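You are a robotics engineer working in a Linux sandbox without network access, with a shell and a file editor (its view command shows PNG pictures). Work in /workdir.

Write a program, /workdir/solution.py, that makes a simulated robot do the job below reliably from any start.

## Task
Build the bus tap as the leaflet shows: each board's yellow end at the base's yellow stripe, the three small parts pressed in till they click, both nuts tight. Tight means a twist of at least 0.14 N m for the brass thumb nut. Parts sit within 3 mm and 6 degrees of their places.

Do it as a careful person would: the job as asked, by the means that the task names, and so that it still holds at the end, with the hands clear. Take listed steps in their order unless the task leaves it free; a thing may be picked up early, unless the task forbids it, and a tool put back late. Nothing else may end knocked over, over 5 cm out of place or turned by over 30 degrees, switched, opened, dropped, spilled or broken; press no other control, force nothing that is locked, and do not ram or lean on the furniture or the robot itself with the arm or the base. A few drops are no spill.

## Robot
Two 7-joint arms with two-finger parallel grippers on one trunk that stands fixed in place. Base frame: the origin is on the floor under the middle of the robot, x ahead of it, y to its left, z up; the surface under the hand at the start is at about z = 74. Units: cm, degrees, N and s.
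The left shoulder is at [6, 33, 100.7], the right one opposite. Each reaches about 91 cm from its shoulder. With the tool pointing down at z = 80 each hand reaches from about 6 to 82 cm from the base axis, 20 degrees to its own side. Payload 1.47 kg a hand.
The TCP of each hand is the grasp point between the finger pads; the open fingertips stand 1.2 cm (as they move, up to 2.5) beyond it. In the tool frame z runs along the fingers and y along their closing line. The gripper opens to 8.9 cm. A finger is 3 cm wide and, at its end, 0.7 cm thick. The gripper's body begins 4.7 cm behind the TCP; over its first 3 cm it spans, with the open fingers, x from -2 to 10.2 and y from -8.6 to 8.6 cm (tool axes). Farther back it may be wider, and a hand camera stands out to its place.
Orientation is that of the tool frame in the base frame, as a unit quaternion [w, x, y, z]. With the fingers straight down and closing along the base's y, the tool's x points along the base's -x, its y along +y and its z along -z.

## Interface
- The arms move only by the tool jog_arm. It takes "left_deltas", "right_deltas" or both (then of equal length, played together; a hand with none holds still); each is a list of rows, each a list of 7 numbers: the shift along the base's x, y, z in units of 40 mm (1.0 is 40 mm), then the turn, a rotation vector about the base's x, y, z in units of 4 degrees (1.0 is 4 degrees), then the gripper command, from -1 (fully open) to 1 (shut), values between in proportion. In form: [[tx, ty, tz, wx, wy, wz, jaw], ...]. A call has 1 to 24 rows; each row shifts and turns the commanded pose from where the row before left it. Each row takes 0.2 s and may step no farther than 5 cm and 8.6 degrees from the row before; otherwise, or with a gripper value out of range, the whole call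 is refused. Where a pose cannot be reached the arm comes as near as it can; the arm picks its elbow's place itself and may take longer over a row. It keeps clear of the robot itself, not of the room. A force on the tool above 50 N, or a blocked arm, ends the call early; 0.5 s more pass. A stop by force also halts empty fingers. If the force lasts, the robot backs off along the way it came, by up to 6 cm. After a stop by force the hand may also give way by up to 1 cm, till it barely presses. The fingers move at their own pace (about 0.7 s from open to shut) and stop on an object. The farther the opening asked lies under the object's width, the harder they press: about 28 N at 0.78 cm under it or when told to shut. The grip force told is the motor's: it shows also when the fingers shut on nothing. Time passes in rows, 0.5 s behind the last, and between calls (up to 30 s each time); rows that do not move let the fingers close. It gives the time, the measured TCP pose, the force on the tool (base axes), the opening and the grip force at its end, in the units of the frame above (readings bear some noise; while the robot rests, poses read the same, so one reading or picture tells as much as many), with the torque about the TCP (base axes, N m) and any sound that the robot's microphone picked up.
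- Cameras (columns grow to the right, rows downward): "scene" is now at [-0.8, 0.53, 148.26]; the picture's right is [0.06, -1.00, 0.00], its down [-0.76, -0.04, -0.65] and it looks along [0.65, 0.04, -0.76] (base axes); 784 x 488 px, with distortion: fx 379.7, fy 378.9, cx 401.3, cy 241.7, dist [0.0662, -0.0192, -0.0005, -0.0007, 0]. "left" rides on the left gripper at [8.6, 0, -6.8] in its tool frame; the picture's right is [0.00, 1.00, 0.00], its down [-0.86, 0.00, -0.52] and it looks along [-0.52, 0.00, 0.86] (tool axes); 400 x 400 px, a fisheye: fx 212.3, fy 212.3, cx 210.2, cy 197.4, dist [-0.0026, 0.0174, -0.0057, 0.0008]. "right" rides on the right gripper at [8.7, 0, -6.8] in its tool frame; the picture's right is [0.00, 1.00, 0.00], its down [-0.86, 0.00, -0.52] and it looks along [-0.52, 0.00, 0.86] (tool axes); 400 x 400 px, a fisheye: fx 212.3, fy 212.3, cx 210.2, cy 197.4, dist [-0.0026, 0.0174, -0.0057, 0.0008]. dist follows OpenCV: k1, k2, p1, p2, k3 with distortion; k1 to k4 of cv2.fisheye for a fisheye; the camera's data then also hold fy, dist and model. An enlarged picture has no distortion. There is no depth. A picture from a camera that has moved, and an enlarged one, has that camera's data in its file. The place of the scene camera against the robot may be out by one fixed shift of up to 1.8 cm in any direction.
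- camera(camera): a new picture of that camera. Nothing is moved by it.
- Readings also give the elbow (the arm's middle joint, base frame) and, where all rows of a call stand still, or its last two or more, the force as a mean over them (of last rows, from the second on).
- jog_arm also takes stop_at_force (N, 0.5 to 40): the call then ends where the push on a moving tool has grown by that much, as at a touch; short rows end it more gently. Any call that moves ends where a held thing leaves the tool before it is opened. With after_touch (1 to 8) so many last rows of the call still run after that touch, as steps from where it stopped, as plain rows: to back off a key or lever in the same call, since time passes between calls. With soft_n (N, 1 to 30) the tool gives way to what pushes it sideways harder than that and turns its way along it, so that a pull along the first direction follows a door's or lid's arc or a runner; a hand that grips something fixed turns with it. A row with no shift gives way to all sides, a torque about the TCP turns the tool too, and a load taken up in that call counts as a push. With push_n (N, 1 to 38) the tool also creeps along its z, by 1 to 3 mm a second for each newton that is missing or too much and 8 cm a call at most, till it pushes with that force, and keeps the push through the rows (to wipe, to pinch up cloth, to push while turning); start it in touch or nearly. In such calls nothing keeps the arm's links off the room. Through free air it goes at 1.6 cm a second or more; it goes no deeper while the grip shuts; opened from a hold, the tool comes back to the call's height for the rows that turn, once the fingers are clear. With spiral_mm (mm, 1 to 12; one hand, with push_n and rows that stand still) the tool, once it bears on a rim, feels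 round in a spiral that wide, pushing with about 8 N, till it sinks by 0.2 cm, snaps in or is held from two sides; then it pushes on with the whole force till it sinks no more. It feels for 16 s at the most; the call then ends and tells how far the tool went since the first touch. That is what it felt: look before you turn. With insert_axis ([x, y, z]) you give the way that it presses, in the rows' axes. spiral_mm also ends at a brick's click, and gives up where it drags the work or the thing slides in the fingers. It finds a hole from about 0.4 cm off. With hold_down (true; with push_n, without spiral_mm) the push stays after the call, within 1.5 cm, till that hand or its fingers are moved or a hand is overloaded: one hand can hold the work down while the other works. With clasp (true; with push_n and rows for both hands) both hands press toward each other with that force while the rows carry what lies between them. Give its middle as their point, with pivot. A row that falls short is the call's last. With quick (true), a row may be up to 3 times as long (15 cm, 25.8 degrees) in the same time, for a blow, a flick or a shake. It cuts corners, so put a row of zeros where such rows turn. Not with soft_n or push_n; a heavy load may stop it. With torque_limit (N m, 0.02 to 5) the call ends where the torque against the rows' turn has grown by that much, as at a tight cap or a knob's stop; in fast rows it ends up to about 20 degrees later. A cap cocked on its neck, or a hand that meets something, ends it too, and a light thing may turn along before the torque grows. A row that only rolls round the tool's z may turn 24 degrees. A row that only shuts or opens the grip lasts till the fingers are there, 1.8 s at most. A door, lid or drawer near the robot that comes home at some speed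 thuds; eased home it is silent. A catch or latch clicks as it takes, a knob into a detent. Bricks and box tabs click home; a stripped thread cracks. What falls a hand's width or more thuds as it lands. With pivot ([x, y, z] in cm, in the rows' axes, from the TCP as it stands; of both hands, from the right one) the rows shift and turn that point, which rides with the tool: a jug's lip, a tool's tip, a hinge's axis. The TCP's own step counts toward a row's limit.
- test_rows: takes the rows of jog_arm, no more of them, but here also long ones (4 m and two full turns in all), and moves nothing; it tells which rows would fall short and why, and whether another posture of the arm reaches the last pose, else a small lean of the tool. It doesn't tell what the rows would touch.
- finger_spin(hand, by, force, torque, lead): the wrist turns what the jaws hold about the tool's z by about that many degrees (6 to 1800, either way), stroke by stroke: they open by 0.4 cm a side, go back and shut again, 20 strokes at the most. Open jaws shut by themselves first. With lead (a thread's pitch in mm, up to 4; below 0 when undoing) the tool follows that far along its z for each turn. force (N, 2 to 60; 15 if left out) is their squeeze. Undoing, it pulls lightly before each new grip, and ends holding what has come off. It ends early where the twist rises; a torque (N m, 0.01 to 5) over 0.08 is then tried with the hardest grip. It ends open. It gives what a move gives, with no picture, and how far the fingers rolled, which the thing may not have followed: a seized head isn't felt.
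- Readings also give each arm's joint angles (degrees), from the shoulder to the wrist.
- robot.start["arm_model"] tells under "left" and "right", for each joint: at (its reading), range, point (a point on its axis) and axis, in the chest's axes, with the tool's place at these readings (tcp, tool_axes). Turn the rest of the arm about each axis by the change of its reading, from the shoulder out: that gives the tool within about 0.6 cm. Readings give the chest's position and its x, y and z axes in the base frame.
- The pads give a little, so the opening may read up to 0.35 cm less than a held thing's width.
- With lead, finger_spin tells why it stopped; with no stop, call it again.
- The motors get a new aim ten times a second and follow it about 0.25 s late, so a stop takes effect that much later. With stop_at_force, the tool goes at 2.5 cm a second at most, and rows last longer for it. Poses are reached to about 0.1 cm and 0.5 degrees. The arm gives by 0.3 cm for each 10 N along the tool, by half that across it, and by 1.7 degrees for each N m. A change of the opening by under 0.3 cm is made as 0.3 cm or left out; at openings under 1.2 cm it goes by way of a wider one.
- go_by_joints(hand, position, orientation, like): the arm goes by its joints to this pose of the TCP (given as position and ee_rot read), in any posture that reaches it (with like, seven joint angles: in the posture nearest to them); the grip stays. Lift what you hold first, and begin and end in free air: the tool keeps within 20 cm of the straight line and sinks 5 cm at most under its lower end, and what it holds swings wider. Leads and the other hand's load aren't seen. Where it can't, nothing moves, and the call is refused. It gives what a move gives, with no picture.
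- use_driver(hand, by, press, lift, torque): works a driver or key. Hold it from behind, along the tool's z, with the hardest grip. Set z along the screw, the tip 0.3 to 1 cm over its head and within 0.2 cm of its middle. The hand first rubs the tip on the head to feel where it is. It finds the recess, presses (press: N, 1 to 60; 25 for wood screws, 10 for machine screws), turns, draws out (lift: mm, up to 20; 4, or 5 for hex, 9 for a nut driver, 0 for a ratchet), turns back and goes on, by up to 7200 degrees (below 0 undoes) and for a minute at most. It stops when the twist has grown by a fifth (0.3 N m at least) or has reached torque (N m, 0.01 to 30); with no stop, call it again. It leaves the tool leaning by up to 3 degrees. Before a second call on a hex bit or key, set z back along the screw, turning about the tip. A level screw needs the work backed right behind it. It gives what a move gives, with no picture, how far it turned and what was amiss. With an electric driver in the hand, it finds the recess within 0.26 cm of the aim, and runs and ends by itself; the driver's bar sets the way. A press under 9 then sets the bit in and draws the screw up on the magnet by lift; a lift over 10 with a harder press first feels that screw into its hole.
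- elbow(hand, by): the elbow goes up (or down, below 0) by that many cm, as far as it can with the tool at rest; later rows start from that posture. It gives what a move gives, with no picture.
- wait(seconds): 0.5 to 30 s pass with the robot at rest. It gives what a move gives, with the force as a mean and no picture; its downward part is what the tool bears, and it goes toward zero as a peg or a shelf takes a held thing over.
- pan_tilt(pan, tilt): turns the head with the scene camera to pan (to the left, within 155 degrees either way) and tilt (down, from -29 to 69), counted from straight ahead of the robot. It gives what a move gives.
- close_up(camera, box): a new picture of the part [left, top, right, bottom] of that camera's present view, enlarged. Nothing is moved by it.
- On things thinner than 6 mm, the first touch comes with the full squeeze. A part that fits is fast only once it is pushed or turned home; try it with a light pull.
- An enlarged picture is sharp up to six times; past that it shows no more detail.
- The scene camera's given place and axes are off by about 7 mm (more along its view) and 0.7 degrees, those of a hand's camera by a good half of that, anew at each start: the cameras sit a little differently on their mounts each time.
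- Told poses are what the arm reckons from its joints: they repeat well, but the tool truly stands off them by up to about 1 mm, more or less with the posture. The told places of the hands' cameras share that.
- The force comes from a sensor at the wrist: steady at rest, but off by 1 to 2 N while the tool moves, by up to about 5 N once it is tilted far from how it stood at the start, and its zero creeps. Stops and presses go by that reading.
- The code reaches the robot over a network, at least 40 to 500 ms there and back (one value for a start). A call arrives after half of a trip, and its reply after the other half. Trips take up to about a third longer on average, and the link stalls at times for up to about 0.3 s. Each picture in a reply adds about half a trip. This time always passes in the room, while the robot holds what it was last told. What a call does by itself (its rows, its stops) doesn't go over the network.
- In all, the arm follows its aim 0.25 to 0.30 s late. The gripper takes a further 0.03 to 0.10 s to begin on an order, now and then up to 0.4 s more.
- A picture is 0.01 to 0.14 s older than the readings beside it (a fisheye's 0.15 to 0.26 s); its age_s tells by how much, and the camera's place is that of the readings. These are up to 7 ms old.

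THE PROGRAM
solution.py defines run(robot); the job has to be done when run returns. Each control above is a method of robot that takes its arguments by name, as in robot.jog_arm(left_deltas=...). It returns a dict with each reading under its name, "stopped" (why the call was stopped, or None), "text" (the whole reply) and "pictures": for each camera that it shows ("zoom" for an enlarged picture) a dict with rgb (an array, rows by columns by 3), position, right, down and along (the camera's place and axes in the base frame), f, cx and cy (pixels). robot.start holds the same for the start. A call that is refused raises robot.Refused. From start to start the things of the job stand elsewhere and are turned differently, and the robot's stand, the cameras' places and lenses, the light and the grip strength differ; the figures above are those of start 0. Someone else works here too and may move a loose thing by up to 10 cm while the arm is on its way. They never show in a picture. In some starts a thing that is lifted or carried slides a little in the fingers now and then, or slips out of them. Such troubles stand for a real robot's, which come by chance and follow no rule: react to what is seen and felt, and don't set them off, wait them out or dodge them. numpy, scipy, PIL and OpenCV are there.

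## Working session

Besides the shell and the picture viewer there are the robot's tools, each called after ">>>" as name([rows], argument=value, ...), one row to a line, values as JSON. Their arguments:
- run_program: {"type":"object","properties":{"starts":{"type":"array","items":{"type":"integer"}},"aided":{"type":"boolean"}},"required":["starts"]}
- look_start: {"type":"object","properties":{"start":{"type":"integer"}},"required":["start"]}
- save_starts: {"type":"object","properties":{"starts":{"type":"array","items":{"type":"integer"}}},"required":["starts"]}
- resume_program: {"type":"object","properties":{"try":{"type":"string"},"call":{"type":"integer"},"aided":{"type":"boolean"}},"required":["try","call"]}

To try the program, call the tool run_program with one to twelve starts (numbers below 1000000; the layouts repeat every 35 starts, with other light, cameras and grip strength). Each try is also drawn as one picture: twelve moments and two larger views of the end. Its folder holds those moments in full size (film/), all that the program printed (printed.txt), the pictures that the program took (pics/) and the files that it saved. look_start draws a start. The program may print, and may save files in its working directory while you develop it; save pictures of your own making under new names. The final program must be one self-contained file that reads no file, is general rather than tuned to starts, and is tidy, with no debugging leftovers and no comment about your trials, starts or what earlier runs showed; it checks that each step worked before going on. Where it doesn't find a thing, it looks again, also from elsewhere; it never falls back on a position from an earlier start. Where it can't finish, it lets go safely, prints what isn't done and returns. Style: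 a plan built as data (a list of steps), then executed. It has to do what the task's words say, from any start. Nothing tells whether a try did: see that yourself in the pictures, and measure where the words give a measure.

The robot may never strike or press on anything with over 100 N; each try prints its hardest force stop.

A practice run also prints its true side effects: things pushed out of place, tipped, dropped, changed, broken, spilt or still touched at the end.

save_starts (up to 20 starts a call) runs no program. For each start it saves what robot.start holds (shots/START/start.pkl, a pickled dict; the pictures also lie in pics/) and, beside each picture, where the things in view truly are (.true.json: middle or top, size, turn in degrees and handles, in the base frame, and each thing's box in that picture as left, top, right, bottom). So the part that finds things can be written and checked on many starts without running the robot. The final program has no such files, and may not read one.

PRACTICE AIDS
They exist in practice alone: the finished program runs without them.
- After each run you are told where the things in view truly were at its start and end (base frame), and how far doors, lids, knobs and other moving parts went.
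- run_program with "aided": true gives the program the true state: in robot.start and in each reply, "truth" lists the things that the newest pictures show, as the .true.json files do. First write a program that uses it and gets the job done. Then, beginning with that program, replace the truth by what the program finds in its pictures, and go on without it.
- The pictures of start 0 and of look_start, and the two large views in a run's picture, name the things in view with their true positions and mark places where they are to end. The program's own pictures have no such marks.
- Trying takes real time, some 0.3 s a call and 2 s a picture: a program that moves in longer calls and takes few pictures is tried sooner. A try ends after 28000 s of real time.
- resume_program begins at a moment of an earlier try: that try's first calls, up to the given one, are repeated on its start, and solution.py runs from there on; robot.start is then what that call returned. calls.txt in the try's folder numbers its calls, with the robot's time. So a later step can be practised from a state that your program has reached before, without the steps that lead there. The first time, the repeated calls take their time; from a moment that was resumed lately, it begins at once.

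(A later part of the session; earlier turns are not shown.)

```bash
cd /workdir; ls -la . src dev runs; cat src/a_geometry.py src/b_shape.py
```

```text
.:
total 44
drwxr-xr-x  8 agent agent 4096 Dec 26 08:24 .
drwxr-xr-x 22 root  root  4096 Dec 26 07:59 ..
drwxr-xr-x  2 agent agent 4096 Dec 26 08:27 dev
drwxr-xr-x  2 agent agent 4096 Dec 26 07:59 pics
drwxr-xr-x  8 agent agent 4096 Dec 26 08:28 runs
drwxr-xr-x 37 agent agent 4096 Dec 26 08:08 shots
-rw-r--r--  1 agent agent 9114 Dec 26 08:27 solution.py
drwxr-xr-x  2 agent agent 4096 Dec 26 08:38 src
drwxr-xr-x  3 agent agent 4096 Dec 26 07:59 start0

dev:
total 36
drwxr-xr-x 2 agent agent 4096 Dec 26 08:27 .
drwxr-xr-x 8 agent agent 4096 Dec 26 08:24 ..
-rw-r--r-- 1 agent agent 9092 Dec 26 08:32 geo.py
-rw-r--r-- 1 agent agent  731 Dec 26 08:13 grid.py
-rw-r--r-- 1 agent agent 2233 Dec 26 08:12 lib0.py
-rw-r--r-- 1 agent agent 5037 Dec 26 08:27 lib1.py

runs:
total 32
drwxr-xr-x 8 agent agent 4096 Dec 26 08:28 .
drwxr-xr-x 8 agent agent 4096 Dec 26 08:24 ..
drwxr-xr-x 4 agent agent 4096 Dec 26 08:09 003_start0
drwxr-xr-x 4 agent agent 4096 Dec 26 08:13 004_start0
drwxr-xr-x 4 agent agent 4096 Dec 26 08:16 005_start0
drwxr-xr-x 4 agent agent 4096 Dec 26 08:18 006_start0
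drwxr-xr-x 4 agent agent 4096 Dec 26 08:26 007_start1
drwxr-xr-x 4 agent agent 4096 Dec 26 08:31 008_start1

src:
total 44
drwxr-xr-x 2 agent agent  4096 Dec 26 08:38 .
drwxr-xr-x 8 agent agent  4096 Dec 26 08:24 ..
-rw-r--r-- 1 agent agent  2291 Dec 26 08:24 a_geometry.py
-rw-r--r-- 1 agent agent  6308 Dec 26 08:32 b_shape.py
-rw-r--r-- 1 agent agent  6990 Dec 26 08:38 c_parts.py
-rw-r--r-- 1 agent agent 12797 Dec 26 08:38 d_vision.py
"""Builds the bus tap: three boards, three plugs, four spacers and two nuts on a base.

Things are found by colour in the head camera and then measured by fitting their
edges in enlarged hand-camera pictures.  Lengths are in cm and angles in degrees;
a pose is a 4 x 4 matrix in the robot's base frame.
"""
import itertools
from dataclasses import dataclass, field

import cv2
import numpy as np
from scipy import ndimage
from scipy.spatial.transform import Rotation

X, Y, Z = np.eye(3)


class Trouble(Exception):
    """A step did not work out."""


# ---------------------------------------------------------------- poses

def frame(rotation=None, place=(0, 0, 0)):
    pose = np.eye(4)
    if rotation is not None:
        pose[:3, :3] = rotation
    pose[:3, 3] = place
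    return pose


def shift(x=0.0, y=0.0, z=0.0):
    return frame(place=(x, y, z))


def turn(axis, degrees):
    return frame(cv2.Rodrigues(np.asarray(axis, float) * np.radians(degrees))[0])


def inverse(pose):
    return frame(pose[:3, :3].T, -pose[:3, :3].T @ pose[:3, 3])


def apply(pose, points):
    return np.asarray(points, float) @ pose[:3, :3].T + pose[:3, 3]


def nudge(step):
    """The pose of a small rotation vector (radians) and a shift."""
    return frame(cv2.Rodrigues(np.array(step[:3], float))[0], step[3:])


def as_step(pose):
    return np.r_[Rotation.from_matrix(pose[:3, :3]).as_rotvec(), pose[:3, 3]]


def gap(a, b):
    """The distance and the angle between two poses."""
    step = as_step(inverse(a) @ b)
    return np.linalg.norm(step[3:]), np.degrees(np.linalg.norm(step[:3]))


def unit(vectors):
    vectors = np.asarray(vectors, float)
    return vectors / (np.linalg.norm(vectors, axis=-1, keepdims=True) + 1e-12)


def swing(a, b):
    """The smallest turn that takes direction a to direction b."""
    a, b = unit(a), unit(b)
    axis = np.cross(a, b)
    if np.linalg.norm(axis) < 1e-6:
        axis = np.cross(a, Y if abs(a[0]) > 0.9 else X)
    return turn(unit(axis), np.degrees(np.arccos(np.clip(a @ b, -1, 1))))


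def turned_in_place(rotation, pose, centre=None):
    """The pose turned about a point (its own origin by default), in base axes."""
    centre = pose[:3, 3] if centre is None else centre
    return shift(*centre) @ rotation @ shift(*-centre) @ pose


# ---------------------------------------------------------------- shapes

def oblong(x0, x1, y0, y1):
    return np.array([[x0, y0], [x1, y0], [x1, y1], [x0, y1]], float)


def ring(x, y, radius, sides=24, start=0.0):
    angles = np.radians(start) + np.arange(sides) * 2 * np.pi / sides
    return np.column_stack([x + radius * np.cos(angles), y + radius * np.sin(angles)])


class Shape:
    """A rigid thing: convex solids, sample points on its edges, and coloured spots."""

    PLANES = 10

    def __init__(self, step=0.2):
        self.step = step
        self.edges = np.zeros((0, 14))     # point, tangent, two face normals, rounding, smooth
        self.planes = np.zeros((0, self.PLANES, 4))
        self.corners = np.zeros((0, 3))
        self.spots = np.zeros((0, 6))      # point, normal
        self.colours = np.zeros(0, "U8")

    def edge(self, a, b, one, two, rounding=0.0, smooth=False):
        a, b = np.asarray(a, float), np.asarray(b, float)
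        count = max(1, int(np.linalg.norm(b - a) / self.step + 0.37))
        points = a + (np.arange(count)[:, None] + 0.5) / count * (b - a)
        rest = np.tile(np.r_[unit(b - a), one, two, rounding, smooth], (count, 1))
        self.edges = np.vstack([self.edges, np.hstack([points, rest])])

    def mark(self, outline, z, side=1):
        """An outline drawn on a face that looks up (or down, with side -1)."""
        for a, b in zip(outline, np.roll(outline, -1, 0)):
            self.edge([*a, z], [*b, z], side * Z, side * Z)

    def solid(self, outline, z0, z1):
        """A prism that hides what lies behind it."""
        outline = outline[::-(-len(outline) // (self.PLANES - 2))]
        sides = np.roll(outline, -1, 0) - outline
        normals = unit(sides[:, ::-1] * [1, -1])
        planes = np.tile([0, 0, 1, z1], (self.PLANES, 1)).astype(float)
        planes[1] = [0, 0, -1, -z0]
        planes[2:2 + len(outline), :2] = normals
        planes[2:2 + len(outline), 2] = 0
        planes[2:2 + len(outline), 3] = (normals * outline).sum(1)
        self.planes = np.concatenate([self.planes, planes[None]])
        self.corners = np.vstack([self.corners, [[*p, z] for p in outline for z in (z0, z1)]])

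    def prism(self, outline, z0, z1, rounding=0.0, top=True, foot=True):
        """A solid prism with its edges; one of many sides counts as a cylinder."""
        sides = np.roll(outline, -1, 0) - outline
        normals = np.column_stack([unit(sides[:, ::-1] * [1, -1]), np.zeros(len(outline))])
        before = np.roll(normals, 1, 0)
        inward = (normals + before) / (1 + (normals * before).sum(1, keepdims=True))
        core = outline - rounding * inward[:, :2]
        low, high = z0 + rounding, z1 - rounding
        self.solid(outline - 0.4 * rounding * inward[:, :2], z0 + 0.4 * rounding, z1 - 0.4 * rounding)
        for a, b, normal, other in zip(core, np.roll(core, -1, 0), normals, before):
            self.edge([*a, low], [*a, high], normal, other, rounding, len(outline) > 8)
            if top:
                self.edge([*a, high], [*b, high], normal, Z, rounding)
            if foot:
                self.edge([*a, low], [*b, low], normal, -Z, rounding)

    def paint(self, colour, xs, ys, zs, normal):
        """Spots of a colour on a grid, on a face with that normal."""
        spots = [[*p, *normal] for p in itertools.product(xs, ys, zs)]
        self.spots = np.vstack([self.spots, spots])
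        self.colours = np.r_[self.colours, [colour] * len(spots)]

    def paint_box(self, colour, low, high, count=3):
        spans = [np.linspace(a + 0.15, b - 0.15, count) for a, b in zip(low, high)]
        for axis, (side, level) in itertools.product(range(3), ((-1, low), (1, high))):
            grid = [[level[axis]] if k == axis else spans[k] for k in range(3)]
            self.paint(colour, *grid, side * np.eye(3)[axis])

    def moved(self, pose):
        other, rotation = Shape(self.step), frame(pose[:3, :3])
        other.edges = np.hstack([apply(pose, self.edges[:, :3]),
                                 *(apply(rotation, self.edges[:, k:k + 3]) for k in (3, 6, 9)),
                                 self.edges[:, 12:]])
        normals = apply(rotation, self.planes[..., :3])
        other.planes = np.dstack([normals, self.planes[..., 3] + normals @ pose[:3, 3]])
        other.corners = apply(pose, self.corners)
        other.spots = np.hstack([apply(pose, self.spots[:, :3]), apply(rotation, self.spots[:, 3:])])
        other.colours = self.colours
        return other

    def __add__(self, other):
        both = Shape(self.step)
        for name in ("edges", "planes", "corners", "spots", "colours"):
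            setattr(both, name, np.concatenate([getattr(self, name), getattr(other, name)]))
        return both

    def hides(self, points, eye, margin=-0.015):
        """Which points lie behind a solid (grown by the margin), seen from the eye."""
        normals = self.planes[..., :3].reshape(-1, 3).T
        size = (len(points), *self.planes.shape[:2])
        room = self.planes[..., 3] + margin - (points @ normals).reshape(size)
        rate = ((eye - points) @ normals).reshape(size) + 1e-9
        enter = np.where(rate < 0, room / rate, 0).max(2, initial=0)
        leave = np.where(rate > 0, room / rate, 1).min(2, initial=1)
        return (enter < leave).any(1)

    def depth(self, points):
        """How far points lie inside the solids (negative outside)."""
        room = self.planes[..., 3] - np.einsum("nk,spk->nsp", points, self.planes[..., :3])
        return room.min(2).max(1, initial=-99)

    def outline(self, eye):
        """The edge points that the eye sees, and their tangents."""
        edges = self.edges
        sight = unit(eye - edges[:, :3])
        one, two = (sight * edges[:, 6:9]).sum(1), (sight * edges[:, 9:12]).sum(1)
        rim = (one > 0) != (two > 0)
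        shown = rim | ((np.minimum(one, two) > 0.15) & (edges[:, 13] == 0))
        edges, rim, one, two = edges[shown], rim[shown], one[shown], two[shown]
        outward = unit(np.where(rim, abs(two), 1)[:, None] * edges[:, 6:9]
                       + np.where(rim, abs(one), 1)[:, None] * edges[:, 9:12])
        points = edges[:, :3] + edges[:, 12:13] * outward
        seen = ~self.hides(points, eye)
        return points[seen], edges[seen, 3:6]
```

```bash
cd /workdir; cat src/c_parts.py src/d_vision.py
```

```text
# ---------------------------------------------------------------- the kit

PLATE, STANDOFF, BOARD, SPACER = 1.0, 0.6, 0.16, 2.4      # thicknesses and heights
POST_X, POST_Y = 4.3, 2.0
TALL_POST, SHORT_POST = 7.0, 6.4
POSTS = list(itertools.product((-POST_X, POST_X), (-POST_Y, POST_Y)))
SOCKET_TOP = 0.98                                         # over a board's underside

# The lettering on a module reads from its long nose to its short one.
LETTERING = {
    "red": """......###..##.##..#.###..###.......
              ......##....#.#...#.##..#..##......
              ......#.#...###...#..####...#......
              ......#.#...###...#.#.####.##......
              ......##.....#....#..##..###.......""",
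    "blue": """........###......#....#....#.......
               ......#######...###...##...#.......
               ......##...##..####...###..#.......
               ......##.......####...###..#.......
               ......##.......##.##..######.......
               ......##......######..#..###.......
               ......##...##.#######.#..###.......
               .......#####..##...##.#...##.......
               ........###........................""",
}


def base_shape():
    """The origin lies on the plate, between the posts; the yellow stripe is at -x."""
    shape = Shape(0.25)
    shape.solid(oblong(-7.45, 7.45, -4.45, 4.45), -PLATE, 0)
    shape.mark(oblong(-7.33, 7.33, -4.34, 4.34), 0)
    shape.mark(oblong(-7.31, -5.78, -3.99, 3.99), 0)
    for x, y in POSTS:
        top, taper, tip = (TALL_POST, 0.1, 0.154) if x * y > 0 else (SHORT_POST, 0.4, 0.09)
        shape.prism(ring(x, y, 0.517, 6, 30), 0, STANDOFF)
        shape.prism(ring(x, y, 0.238, 16), STANDOFF, top - taper, top=False, foot=False)
        shape.mark(ring(x, y, tip, 8), top)
    shape.paint("yellow", [-6.9, -6.2], np.linspace(-3.6, 3.6, 10), [0], Z)
    shape.paint("grey", np.linspace(-3, 6.8, 6), np.linspace(-3, 3.9, 5), [0], Z)
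    return shape


def board_shape(colour):
    """The origin lies on the underside, between the holes; the yellow end is at -x."""
    shape = Shape(0.2)
    shape.prism(oblong(-5.62, 5.0, -2.8, 2.8), 0, BOARD)
    shape.edge([-4.97, -2.8, BOARD], [-4.97, 2.8, BOARD], Z, Z)
    for x, y in POSTS:
        shape.mark(ring(x, y, 0.315, 12), BOARD)
    shape.paint("yellow", [-5.3], np.linspace(-2.5, 2.5, 12), [BOARD], Z)
    shape.paint(colour, [-4.6, -3.6, 3.7, 4.6], [-1.2, -0.4, 0.4, 1.2], [BOARD], Z)
    shape.paint(colour, np.linspace(-3, 3, 6), [-2.55, 2.55], [BOARD], Z)
    if colour == "dark":
        for x in (-1.79, 1.62):
            shape.prism(oblong(x - 1.42, x + 1.47, -0.64, 0.64), BOARD, SOCKET_TOP, foot=False)
            shape.mark(oblong(x - 1.28, x + 0.15, -0.5, 0.5), SOCKET_TOP)
            shape.mark(oblong(x + 0.47, x + 1.33, -0.5, 0.5), SOCKET_TOP)
            shape.paint("white", x + np.linspace(-1.3, 1.3, 4), [-0.55, 0.55], [SOCKET_TOP], Z)
    elif colour == "green":
        shape.prism(oblong(0.43, 2.55, -0.64, 0.64), BOARD, SOCKET_TOP)
        shape.mark(oblong(0.57, 2.41, -0.5, 0.5), SOCKET_TOP)
        shape.paint("dark", np.linspace(0.6, 2.4, 4), [-0.45, 0.45], [SOCKET_TOP], Z)
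    else:
        shape.prism(oblong(-1.48, 1.48, -0.56, 0.56), BOARD, 1.5)
        for x in (-1, 0, 1):
            shape.mark(ring(x, 0, 0.26, 8), 1.5)
        shape.paint("green", np.linspace(-1.3, 1.3, 6), [-0.4, 0.4], [1.5], Z)
    return shape


def plug_shape(colour, length, width, noses):
    shape = Shape(length / 22)
    low, high = [-length / 2, -width / 2, -0.3], [length / 2, width / 2, 1.0]
    shape.prism(oblong(low[0], high[0], low[1], high[1]), -0.3, 1.0, rounding=0.06)
    shape.paint_box(colour, low, high)
    for x0, x1 in noses:
        shape.prism(oblong(x0, x1, -0.36, 0.36), -1.0, -0.3, top=False, rounding=0.03)
        shape.paint_box("dark", [x0, -0.36, -1.0], [x1, 0.36, -0.3], 2)
    return shape


def spacer_shape():
    shape = Shape(0.15)
    top = SPACER / 2
    for y in (-POST_Y, POST_Y):
        shape.prism(ring(0, y, 0.59), -top, top)
        for side in (-1, 1):
            shape.mark(ring(0, y, 0.428, 12), side * top, side)
            shape.paint("dark", [-0.1, 0.1], [y - 0.1, y + 0.1], [side * top], side * Z)
    shape.prism(oblong(-0.47, 0.47, -1.55, 1.55), -top, top, rounding=0.05)
    edges = shape.edges
    shape.edges = edges[(abs(abs(edges[:, 1]) - 1.5) > 0.11) | (abs(edges[:, 0]) > 0.38)]
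    shape.paint_box("white", [-0.47, -1.4, -top], [0.47, 1.4, top], 4)
    return shape


def nut_shape():
    shape = Shape(0.15)
    shape.prism(ring(0, 0, 1.03), -0.7, 0.7)
    for side in (-1, 1):
        shape.mark(ring(0, 0, 0.28, 12), 0.7 * side, side)
        shape.paint("brass", [-0.55, 0.55], [-0.55, 0, 0.55], [0.7 * side], side * Z)
        shape.paint("dark", [-0.06, 0.06], [-0.06, 0.06], [0.7 * side], side * Z)
    for x, y in ring(0, 0, 1.03, 8):
        shape.paint("brass", [x], [y], [0.3], unit([x, y, 0]))
    return shape


@dataclass(eq=False)
class Kind:
    """A kind of part."""
    name: str
    shape: Shape
    colour: str                      # what it is noticed by
    rests: tuple = (Z,)              # which of its axes may point up when it lies about
    twins: tuple = (np.eye(4),)      # turns that leave it looking the same
    grips: tuple = ()                # (closing axis, low corner, high corner) of what pads may hold

    def __post_init__(self):
        self.size = np.ptp(self.shape.corners, axis=0).max()

    def height(self, up):
        """How high its origin is when it rests with that axis up."""
        return -(self.shape.corners @ up).min()


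def plug_kind(name, colour, length, width, noses, twins=(np.eye(4),)):
    low, high = [-length / 2, -width / 2, -0.3], [length / 2, width / 2, 1.0]
    return Kind(name, plug_shape(colour, length, width, noses), colour, (Z, Y, -Y, X, -X, -Z), twins,
                ((Y, low, high), (X, low, high), (Z, [*low[:2], -1.0], high)))


EDGES = (Y, [-3.0, -2.8, 0], [3.0, 2.8, BOARD])
TERMINAL = ([-1.48, -0.56, BOARD], [1.48, 0.56, 1.5])
MODULE_NOSES = ((-1.1, -0.04), (0.62, 1.17))
HALF_TURNS = tuple(turn(axis, 180) for axis in (X, Y, Z))

BASE = Kind("base", base_shape(), "yellow")
BLACK = Kind("black board", board_shape("dark"), "yellow", grips=(EDGES,))
GREEN = Kind("green board", board_shape("green"), "green", grips=(EDGES,))
BROWN = Kind("brown board", board_shape("brown"), "green", grips=((Y, *TERMINAL), (X, *TERMINAL)))
BLUE = plug_kind("blue module", "blue", 2.8, 2.0, MODULE_NOSES)
RED = plug_kind("red module", "red", 2.8, 2.0, MODULE_NOSES)
PURPLE = plug_kind("purple plug", "purple", 2.0, 1.3, ((-0.72, 0.72),), (np.eye(4), turn(Z, 180)))
BAR = Kind("spacer", spacer_shape(), "white", (Z, X), (np.eye(4), *HALF_TURNS),
           ((X, [-0.47, -1.5, -1.2], [0.47, 1.5, 1.2]), (Y, [-0.2, -2.59, -1.2], [0.2, 2.59, 1.2])))
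NUT = Kind("nut", nut_shape(), "brass", (Z, X), (np.eye(4), turn(X, 180)),
           ((Y, [-0.3, -1.03, -0.7], [0.3, 1.03, 0.7]),))


# ---------------------------------------------------------------- vision

# hue, how far it may be off, least saturation
HUES = {"red": (1, 14, 0.45), "blue": (221, 12, 0.5), "purple": (272, 26, 0.33),
        "yellow": (44, 10, 0.47), "brass": (43, 12, 0.47), "brown": (29, 11, 0.47),
        "green": (134, 17, 0.3), "teal": (185, 13, 0.45)}
BINS = 8


def ramp(value, low, high):
    return np.clip((value - low) / (high - low), 0, 1)


def orthonormal(matrix):
    left, _, right = np.linalg.svd(matrix)
    return left @ right


def told_pose(picture):
    axes = np.column_stack([picture["right"], picture["down"], picture["along"]])
    return frame(orthonormal(axes), picture["position"])


class View:
    """An undistorted picture, with the pose of its camera and what stood in its way."""

    def __init__(self, rgb, focal, centre, told, correction, screen=None, level=None):
        self.rgb, self.focal, self.centre = rgb, focal, np.asarray(centre, float)
        self.told, self.correction, self.screen = told, correction, screen
        self.size = np.array(rgb.shape[1::-1])
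        self.smooth = cv2.GaussianBlur(rgb.astype(np.float32), (0, 0), 0.7)
        self.hsv = cv2.cvtColor(self.smooth / 255, cv2.COLOR_RGB2HSV)
        self.level = level or float(np.percentile(self.hsv[::4, ::4, 2], 70))
        self.tints = {}

    @property
    def pose(self):
        return self.told @ self.correction

    @property
    def eye(self):
        return self.pose[:3, 3]

    def project(self, points):
        local = apply(inverse(self.pose), points)
        return self.centre + self.focal * local[..., :2] / np.maximum(local[..., 2:], 0.1)

    def on_level(self, pixels, z):
        """Where the rays through these pixels meet the height z."""
        flat = (np.asarray(pixels, float) - self.centre) / self.focal
        rays = np.concatenate([flat, np.ones_like(flat[..., :1])], -1) @ self.pose[:3, :3].T
        return self.eye + rays * (z - self.eye[2]) / np.minimum(rays[..., 2:], -0.05)

    def scale(self, point):
        """Pixels per cm at that point."""
        return self.focal / max(apply(inverse(self.pose), point)[2], 1.0)

    def inside(self, pixels, margin=0):
        return ((pixels >= margin) & (pixels <= self.size - 1 - margin)).all(-1)

    def patch(self, point, radius, scale):
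        """The part round a point, resampled to that many pixels per cm."""
        factor, half = scale / self.scale(point), int(radius * scale)
        offset = half - factor * self.project(point)
        rgb = cv2.GaussianBlur(self.rgb, (0, 0), 0.4 / factor) if factor < 0.8 else self.rgb
        rgb = cv2.warpAffine(rgb, np.c_[factor * np.eye(2), offset], (2 * half + 1, 2 * half + 1),
                             borderMode=cv2.BORDER_REPLICATE)
        return View(rgb, self.focal * factor, self.centre * factor + offset, self.told,
                    self.correction, self.screen, self.level)

    def tint(self, colour):
        """For each pixel, from 0 to 1, how well it has that colour."""
        if colour not in self.tints:
            hue, saturation, value = np.moveaxis(self.hsv, -1, 0)
            value = value / self.level
            if colour == "dark":
                match = ramp(value, 0.62, 0.42) * ramp(saturation * value, 0.3, 0.2)
            elif colour == "white":
                match = ramp(saturation, 0.27, 0.18) * ramp(value, 0.7, 0.95)
            elif colour == "grey":
                match = ramp(saturation, 0.27, 0.18) * ramp(value, 0.3, 0.45)
            else:
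                middle, width, least = HUES[colour]
                match = (ramp(abs((hue - middle + 180) % 360 - 180), 1.3 * width, 0.7 * width)
                         * ramp(saturation, least - 0.05, least + 0.05) * ramp(value, 0.08, 0.16))
            self.tints[colour] = match.astype(np.float32)
        return self.tints[colour]

    def sample(self, image, pixels):
        pixels = np.atleast_2d(pixels).astype(np.float32)
        grid = pixels if pixels.ndim == 3 else pixels[None]
        values = cv2.remap(image, grid[..., 0], grid[..., 1], cv2.INTER_LINEAR,
                           borderMode=cv2.BORDER_REPLICATE)
        return values if pixels.ndim == 3 else values[0]

    def sees(self, points, pixels, margin=3):
        seen = self.inside(pixels, margin)
        if self.screen is not None and seen.any():
            seen[seen] = ~self.screen.hides(points[seen], self.eye, 0.06)
        return seen

    def outline(self, shape, pose):
        """A shape's visible edge points (its own frame), their pixels and the normals there."""
        points, tangents = shape.outline(apply(inverse(pose), self.eye))
        world = apply(pose, points)
        pixels = self.project(world)
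        along = self.project(apply(pose, points + 0.01 * tangents)) - pixels
        seen = self.sees(world, pixels) & (np.linalg.norm(along, axis=1) > 0.002 * self.scale(pose[:3, 3]))
        return points[seen], pixels[seen], unit(along[seen, ::-1] * [1, -1])

    def spots(self, shape, pose):
        """The pixels, colours and weights of a shape's visible spots; each colour weighs alike."""
        eye, points = apply(inverse(pose), self.eye), shape.spots[:, :3]
        facing = (unit(eye - points) * shape.spots[:, 3:]).sum(1)
        world = apply(pose, points)
        pixels = self.project(world)
        seen = (facing > 0.25) & ~shape.hides(points, eye, -0.04) & self.sees(world, pixels, 0)
        colours, weights = shape.colours[seen], facing[seen] ** 2
        for colour in set(colours):
            weights[colours == colour] /= max(weights[colours == colour].sum(), 2.0)
        return pixels[seen], colours, weights / max(weights.sum(), 1e-6)


class Match:
    """A shape's edge points, each paired with the nearest clear edge in a view."""

    def __init__(self, view, shape, pose, reach):
        self.view = view
        self.points, pixels, self.normals = view.outline(shape, pose)
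        self.offsets = self.weights = np.zeros(len(pixels))
        if len(pixels):
            self.offsets, strength = self.nearest_edges(pixels, reach)
            self.weights = np.minimum(strength / 20, 1)
        self.found = pixels + self.offsets[:, None] * self.normals

    def nearest_edges(self, pixels, reach):
        steps = np.arange(-int(reach) - 2, int(reach) + 2.1)
        lines = pixels[:, None] + steps[:, None] * self.normals[:, None]
        aside = 1.2 * (self.normals[:, ::-1] * [1, -1])[:, None]
        profile = sum(self.view.sample(self.view.smooth, lines + k * aside) for k in (-1, 0, 1)) / 3
        slope = np.linalg.norm(profile[:, 2:] - profile[:, :-2], axis=2) / 2
        before, here, after = slope[:, :-2], slope[:, 1:-1], slope[:, 2:]
        peaks = (here >= before) & (here > after) & (here > 3)
        merit = peaks * np.sqrt(here) * np.exp(-2 * (steps[2:-2] / reach) ** 2)
        best = np.arange(len(pixels)), merit.argmax(1)
        a, b, c = before[best], here[best], after[best]
        offsets = steps[2:-2][best[1]] + 0.5 * (a - c) / np.minimum(a - 2 * b + c, -1e-6)
        return np.where(peaks[best], offsets, reach), b * peaks[best]

    def misses(self, pose):
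        """The pixel errors at a pose, and their slopes for nudges of the part and the camera."""
        view = self.view
        relative = inverse(view.pose) @ pose
        local = apply(relative, self.points)
        flat = local[:, :2] / local[:, 2:]
        errors = ((self.found - view.centre - view.focal * flat) * self.normals).sum(1)
        pull = view.focal / local[:, 2:] * np.c_[self.normals, -(self.normals * flat).sum(1)]
        own = pull @ relative[:3, :3]
        return errors, np.c_[np.cross(self.points, own), own], -np.c_[np.cross(local, pull), pull]


def leeway(pose, place=(9, 9, 9), angle=(60, 60, 60), axes=np.eye(3)):
    """A belief in a pose, within so many cm along and degrees about the given axes."""
    change = np.kron(np.eye(2), axes.T @ pose[:3, :3])
    return pose, change.T @ np.diag(np.r_[np.radians(angle), place] ** -2.0) @ change


def fit(shape, pose, views, belief=None, reach=0.3):
    """Refine a pose, which is right to within the reach (cm), by the edges in the views."""
    expected, firmness = belief or leeway(pose, (1, 1, 1), (20, 20, 20))
    scales = [view.scale(pose[:3, 3]) for view in views]
    for share in (1, 0.7, 0.45, 0.3, 0.15, 0):
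        reaches = [max(2.5, share * reach * scale) for scale in scales]
        matches = [Match(view, shape, pose, pixels) for view, pixels in zip(views, reaches)]
        for softness in (0.6, 0.4, 0.25):
            normal, push = firmness.copy(), -firmness @ as_step(inverse(expected) @ pose)
            for match, pixels in zip(matches, reaches):
                errors, slopes, _ = match.misses(pose)
                weights = 0.5 * match.weights / (1 + (errors / (softness * pixels)) ** 2)
                normal += slopes.T @ (slopes * weights[:, None])
                push += slopes.T @ (errors * weights)
            pose = pose @ nudge(np.linalg.solve(normal, push))
    return pose


def support(shape, pose, views, slack=1.2):
    """How well, from 0 to 1, the views bear out a shape's edges and its colours at a pose."""
    edges, colours = [], []
    for view in views:
        match = Match(view, shape, pose, 3 * slack)
        pixels, names, weights = view.spots(shape, pose)
        if len(match.points) < 12 or not len(pixels):
            return 0.0, 0.0
        edges.append(np.mean(ramp(match.weights, 0.1, 0.3) / (1 + (match.offsets / slack) ** 4)))
        colours.append(sum(view.sample(view.tint(name), pixels[names == name]) @ weights[names == name]
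                           for name in set(names)))
    return float(np.mean(edges)), float(np.mean(colours))


def edge_maps(view):
    """For each direction, how clear an edge that way lies at or beside each pixel."""
    dx, dy = (cv2.Sobel(view.smooth, cv2.CV_32F, *order) / 8 for order in ((1, 0), (0, 1)))
    xx, xy, yy = (dx * dx).sum(2), (dx * dy).sum(2), (dy * dy).sum(2)
    clear, angle = ramp(np.sqrt(xx + yy), 3, 18), 0.5 * np.arctan2(2 * xy, xx - yy)
    maps = [(clear * np.cos(angle - np.pi * k / BINS) ** 6).astype(np.float32) for k in range(BINS)]
    return [0.5 * (image + cv2.dilate(image, np.ones((3, 3), np.uint8))) for image in maps]


def slide(view, shape, poses, spread):
    """Slide each pose level, by up to the spread, to where it matches best; the best first."""
    centre, size = poses[0][:3, 3], np.linalg.norm(shape.corners, axis=1).max()
    scale = np.clip(24 / size, 5.5, 16)
    patch = view.patch(centre, size + spread + 1.5, scale)
    reach, names = int(np.ceil(spread * scale)), sorted(set(shape.colours))
    maps = np.pad(np.stack(edge_maps(patch) + [patch.tint(name) for name in names]),
                  ((0, 0), (reach, reach), (reach, reach)))
    windows = np.lib.stride_tricks.sliding_window_view(maps, (2 * reach + 1,) * 2, (1, 2))
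    results = []
    for pose in poses:
        _, pixels, normals = patch.outline(shape, pose)
        dots, colours, weights = patch.spots(shape, pose)
        if len(pixels) < 12 or not len(dots):
            continue
        stride = 1 + len(pixels) // 120
        pixels, normals = pixels[::stride], normals[::stride]
        bins = np.rint(np.arctan2(normals[:, 1], normals[:, 0]) * BINS / np.pi).astype(int) % BINS
        layers = np.r_[bins, BINS + np.searchsorted(names, colours)]
        columns, rows = np.rint(np.vstack([pixels, dots])).astype(int).T
        weights = np.r_[np.full(len(bins), 0.6 / len(bins)), 0.4 * weights].astype(np.float32)
        score = np.tensordot(weights, windows[layers, rows, columns], 1)
        offset = np.array(np.unravel_index(score.argmax(), score.shape)[::-1]) - reach
        moved = pose.copy()
        moved[:3, 3] = patch.on_level(patch.project(pose[:3, 3]) + offset, pose[2, 3])
        results.append((float(score.max()), moved))
    return sorted(results, key=lambda result: -result[0])


def lettering(kind, pose, views):
    """How much better a module's top reads the right way round than the wrong way."""
    rows = np.array([[letter == "#" for letter in row] for row in LETTERING[kind.colour].split()], float)
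    rows = np.pad(rows, ((2, 2), (0, 0)))
    down, across = (np.indices(rows.shape) - (np.array(rows.shape)[:, None, None] - 1) / 2) * 0.08
    points = apply(pose, np.dstack([across, -down, np.ones_like(down)]))
    lead = 0.0
    for view in views:
        if unit(view.eye - pose[:3, 3]) @ pose[:3, 2] > 0.3:
            seen = view.sample(view.smooth, view.project(points)).min(2)
            ways = [np.corrcoef(seen.ravel() + 1e-6 * across.ravel(), way.ravel())[0, 1]
                    for way in (rows, rows[::-1, ::-1])]
            lead += ways[0] - ways[1]
    return lead
```

```bash
cd /workdir; cat dev/lib1.py; cat /tmp/t1.py; cat dev/grid.py
```

```text
import pickle, time
from PIL import Image
DOWN=frame(np.diag([-1.,1,-1]))
class Arm:
    def __init__(s,model,chest):
        s.at=np.array(model['at']); s.low,s.high=np.array(model['range']).T
        s.points=apply(chest,model['point']); s.axes=unit(np.array(model['axis'])@chest[:3,:3].T)
        U,_,W=np.linalg.svd(np.array(model['tool_axes']).T); s.home=chest@frame(U@W,model['tcp'])
    def forward(s,q):
        T=np.eye(4); P=[];A=[]
        for p,a,d in zip(s.points,s.axes,q-s.at):
            P.append(T[:3,:3]@p+T[:3,3]); A.append(T[:3,:3]@a)
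            R=cv2.Rodrigues(a*np.radians(d))[0]; T=T@frame(R,p-R@p)
        return T@s.home,np.array(P),np.array(A)
    def solve(s,q,goal):
        q=q.copy()
        for _ in range(12):
            T,P,A=s.forward(q)
            e=np.r_[cv2.Rodrigues(goal[:3,:3]@T[:3,:3].T)[0].ravel()*20,goal[:3,3]-T[:3,3]]
            if np.linalg.norm(e)<.02: break
            J=np.vstack([A.T*20,np.cross(A,T[:3,3]-P).T])
            q+=np.degrees(J.T@np.linalg.solve(J@J.T+np.eye(6),e))
        return q,np.linalg.norm(e)
def way(a,b,wind=0,step=4.,deg=8.):
    D=b[:3,:3]@a[:3,:3].T; q=Rotation.from_matrix(D).as_quat(); th=(np.degrees(2*np.arctan2(q[2],q[3]))+180)%360-180+360*wind
    rest=Rotation.from_matrix(turn(Z,-th)[:3,:3]@D).as_rotvec()
    n=int(max(1,np.ceil(np.linalg.norm(b[:3,3]-a[:3,3])/step),np.ceil(np.hypot(th,np.degrees(np.linalg.norm(rest)))/deg)))
    return [frame((turn(Z,th*k)@nudge(np.r_[rest*k,0,0,0])@a)[:3,:3],a[:3,3]+k*(b[:3,3]-a[:3,3])) for k in np.arange(1,n+1)/n]
class Bot:
    def __init__(s,robot):
        s.r=robot; s.last=robot.start; s.jaw={h:float(np.clip(1-2*s.last[h+'_width']/8.88,-1,1)) if s.last[h+'_grasp_force']<5 else 1. for h in('left','right')}; s.shots=[]; s.log=open('log.txt','w')
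        if 'arm_model' in robot.start: s.arm={h:Arm(robot.start['arm_model'][h],frame(np.array(robot.start['chest axes']).T,robot.start['chest position'])) for h in s.jaw}
    def pose(s,h):
        q=s.last[h+'_ee_rot']; return frame(Rotation.from_quat([*q[1:],q[0]]).as_matrix(),s.last[h+'_position'])
    def note(s,h,r,what=''):
        s.last=r
        keys=[k for k in r if k not in s.r.start and k not in('truth',) and 'allow' not in k]
        print(what,'t',r['clock'],h,r[h+'_position'],'F',r[h+'_contact_force'],'T',r[h+'_wrist_torque'],'w',r[h+'_width'],r[h+'_grasp_force'],'q',r[h+'_joint angles'],'el',r[h+'_elbow'],r['stopped'] or '',{k:r[k] for k in keys} or '',file=s.log,flush=True)
        return r
    def rows(s,h,rows,**k):
        for i in range(0,len(rows),24):
            r=s.note(h,s.r.jog_arm(**{h+'_deltas':[[float(x) for x in q] for q in rows[i:i+24]]},**k),str(k or ''))
            if r['stopped']: break
        return r
    def path(s,h,poses,rest=2,**k):
        ps=[s.pose(h)]+poses
        rows=[[*((b[:3,3]-a[:3,3])/4),*(Rotation.from_matrix(b[:3,:3]@a[:3,:3].T).as_rotvec(degrees=True)/4),s.jaw[h]] for a,b in zip(ps,ps[1:])]
        return s.rows(h,rows+[[0]*6+[s.jaw[h]]]*rest,**k)
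    def move(s,h,goal,step=4.,rest=2,**k):
        a=s.pose(h); q=np.array(s.last[h+'_joint angles']); wind=0
        if gap(a,goal)[1]>5:
            for p in way(a,goal,0,8,20): q,e=s.arm[h].solve(q,p)
            if abs(q[6])>180: wind=int(np.sign(q[6]))*(-1 if h=='left' else 1)
            print('pred',q.round(0),wind,file=s.log)
        return s.path(h,way(a,goal,wind,step),rest,**k)
    def by(s,h,d,**k): return s.move(h,shift(*d)@s.pose(h),**k)
    def grip(s,h,w):
        s.jaw[h]=float(np.clip(1-2*w/8.88,-1,1)); return s.rows(h,[[0]*6+[s.jaw[h]]])
    def zoom(s,h,pt,half,name=None):
        cam=s.pose(h)@frame(np.array([[0,1,0],[-.8557,0,-.5174],[-.5174,0,.8557]]).T,[8.65,0,-6.85]); v=apply(inverse(cam),pt); K=s.r.start['pictures'].get(h,dict(f=212.3,cx=205,cy=200))
        rr=np.hypot(v[0],v[1]); th=np.arctan2(rr,v[2]); u=K['cx']+K['f']*th*v[0]/rr; w=K['cy']+K['f']*th*v[1]/rr
        hp=K['f']*half/np.linalg.norm(v)
        r=s.r.close_up(camera=h,box=[int(np.clip(x,0,400)) for x in(u-hp,w-hp,u+hp,w+hp)])
        p=r['pictures']['zoom']; T=s.pose(h)
        s.shots.append(dict(name=name,hand=h,pic=p,tcp=(T[:3,3],T[:3,:3]),truth=r.get('truth'),width=s.last[h+'_width']))
        if name: Image.fromarray(p['rgb']).save(name+'.png')
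        return r
    def szoom(s,pt,half,name):
        K=s.r.start['pictures'].get('scene') or s.r.camera(camera='scene')['pictures']['scene']; ax=np.array([K['right'],K['down'],K['along']])
        v=ax@(np.array(pt)-K['position']); u=K['cx']+K['f']*v[0]/v[2]; w=K['cy']+K['f']*v[1]/v[2]; hp=K['f']*half/v[2]
        r=s.r.close_up(camera='scene',box=[int(u-hp),int(w-hp),int(u+hp),int(w+hp)]); Image.fromarray(r['pictures']['zoom']['rgb'][:,148:636]).save(name+'.png'); return r
    def dump(s): pickle.dump(s.shots,open('shots.pkl','wb'))
def look(b,h,pt,yaw,dist,half,name,pitch=0,roll=0,a=(-.4,0,.917)):
    R=turn(Z,yaw)@DOWN@turn(Y,pitch)@turn(X,roll)
    b.move(h,shift(*pt)@R@shift(*-(np.array([8.65,0,-6.85])+unit(a)*dist)))
    return b.zoom(h,pt,half,name)
import pickle,time,sys
for f in 'a_geometry b_shape c_parts d_vision'.split(): exec(open(f'/workdir/src/{f}.py').read())
S={s['name']:s for s in pickle.load(open('/workdir/runs/008_start1/shots.pkl','rb'))}
def V(n):
    p=S[n]['pic']; return View(p['rgb'],p['f'],(p['cx'],p['cy']),told_pose(p),np.eye(4))
np.set_printoptions(precision=2,suppress=True)
for n,k,c in(('base0',BASE,(54,-1)),('base6',BASE,(55,0)),('brown1',BROWN,(47,14)),('red0',RED,(42,-3)),('blue0',BLUE,(57,-14)),('blue2',BLUE,(57,-14)),('purple0',PURPLE,(58,-21)),('purple2',PURPLE,(58,-21)),('spacer0',BAR,(36,-24)),('spacer2',BAR,(36,-24)),('nut0',NUT,(62,-5)),('nut2',NUT,(62,-5))):
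    v=V(n); t=time.time()
    poses=[shift(*c,74.15+k.height(up))@turn(Z,yaw)@swing(up,Z) for up in k.rests for yaw in range(0,360,10)]
    r=slide(v,k.shape,poses,1.5); t1=time.time()-t
    print(n,round(t1,2),end=' ')
    for sc,p in r[:3]:
        t=time.time(); p=fit(k.shape,p,[v],leeway(p,(1,1,.1),(3,3,20))); t=time.time()-t
        print(f'| {sc:.2f}',p[:3,3],p[2,:3].round(1),round(np.degrees(np.arctan2(p[1,0],p[0,0]))),np.array(support(k.shape,p,[v])),round(lettering(k,p,[v]),2) if k.colour in LETTERING else '',end='')
    print(round(t,2))
import sys
from PIL import Image, ImageDraw
def grid(fs,out,n=3,size=None,labels=None):
    ims=[Image.open(f).convert('RGB') if isinstance(f,str) else Image.fromarray(f) for f in fs]
    if size: ims=[m.resize((size,int(size*m.size[1]/m.size[0])),Image.LANCZOS) for m in ims]
    w=max(m.size[0] for m in ims); h=max(m.size[1] for m in ims)
    G=Image.new('RGB',(w*min(n,len(ims)),h*((len(ims)+n-1)//n)))
    for i,m in enumerate(ims):
        if labels: ImageDraw.Draw(m).text((3,3),str(labels[i]),fill=(255,0,255),font_size=14)
        G.paste(m,(i%n*w,i//n*h))
    G.save(out)
if __name__=='__main__':
    fs=sys.argv[3:]
    grid(fs,'/tmp/g.png',int(sys.argv[1]),int(sys.argv[2]) or None,[f.split('/')[-1][:-4] for f in fs])
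```

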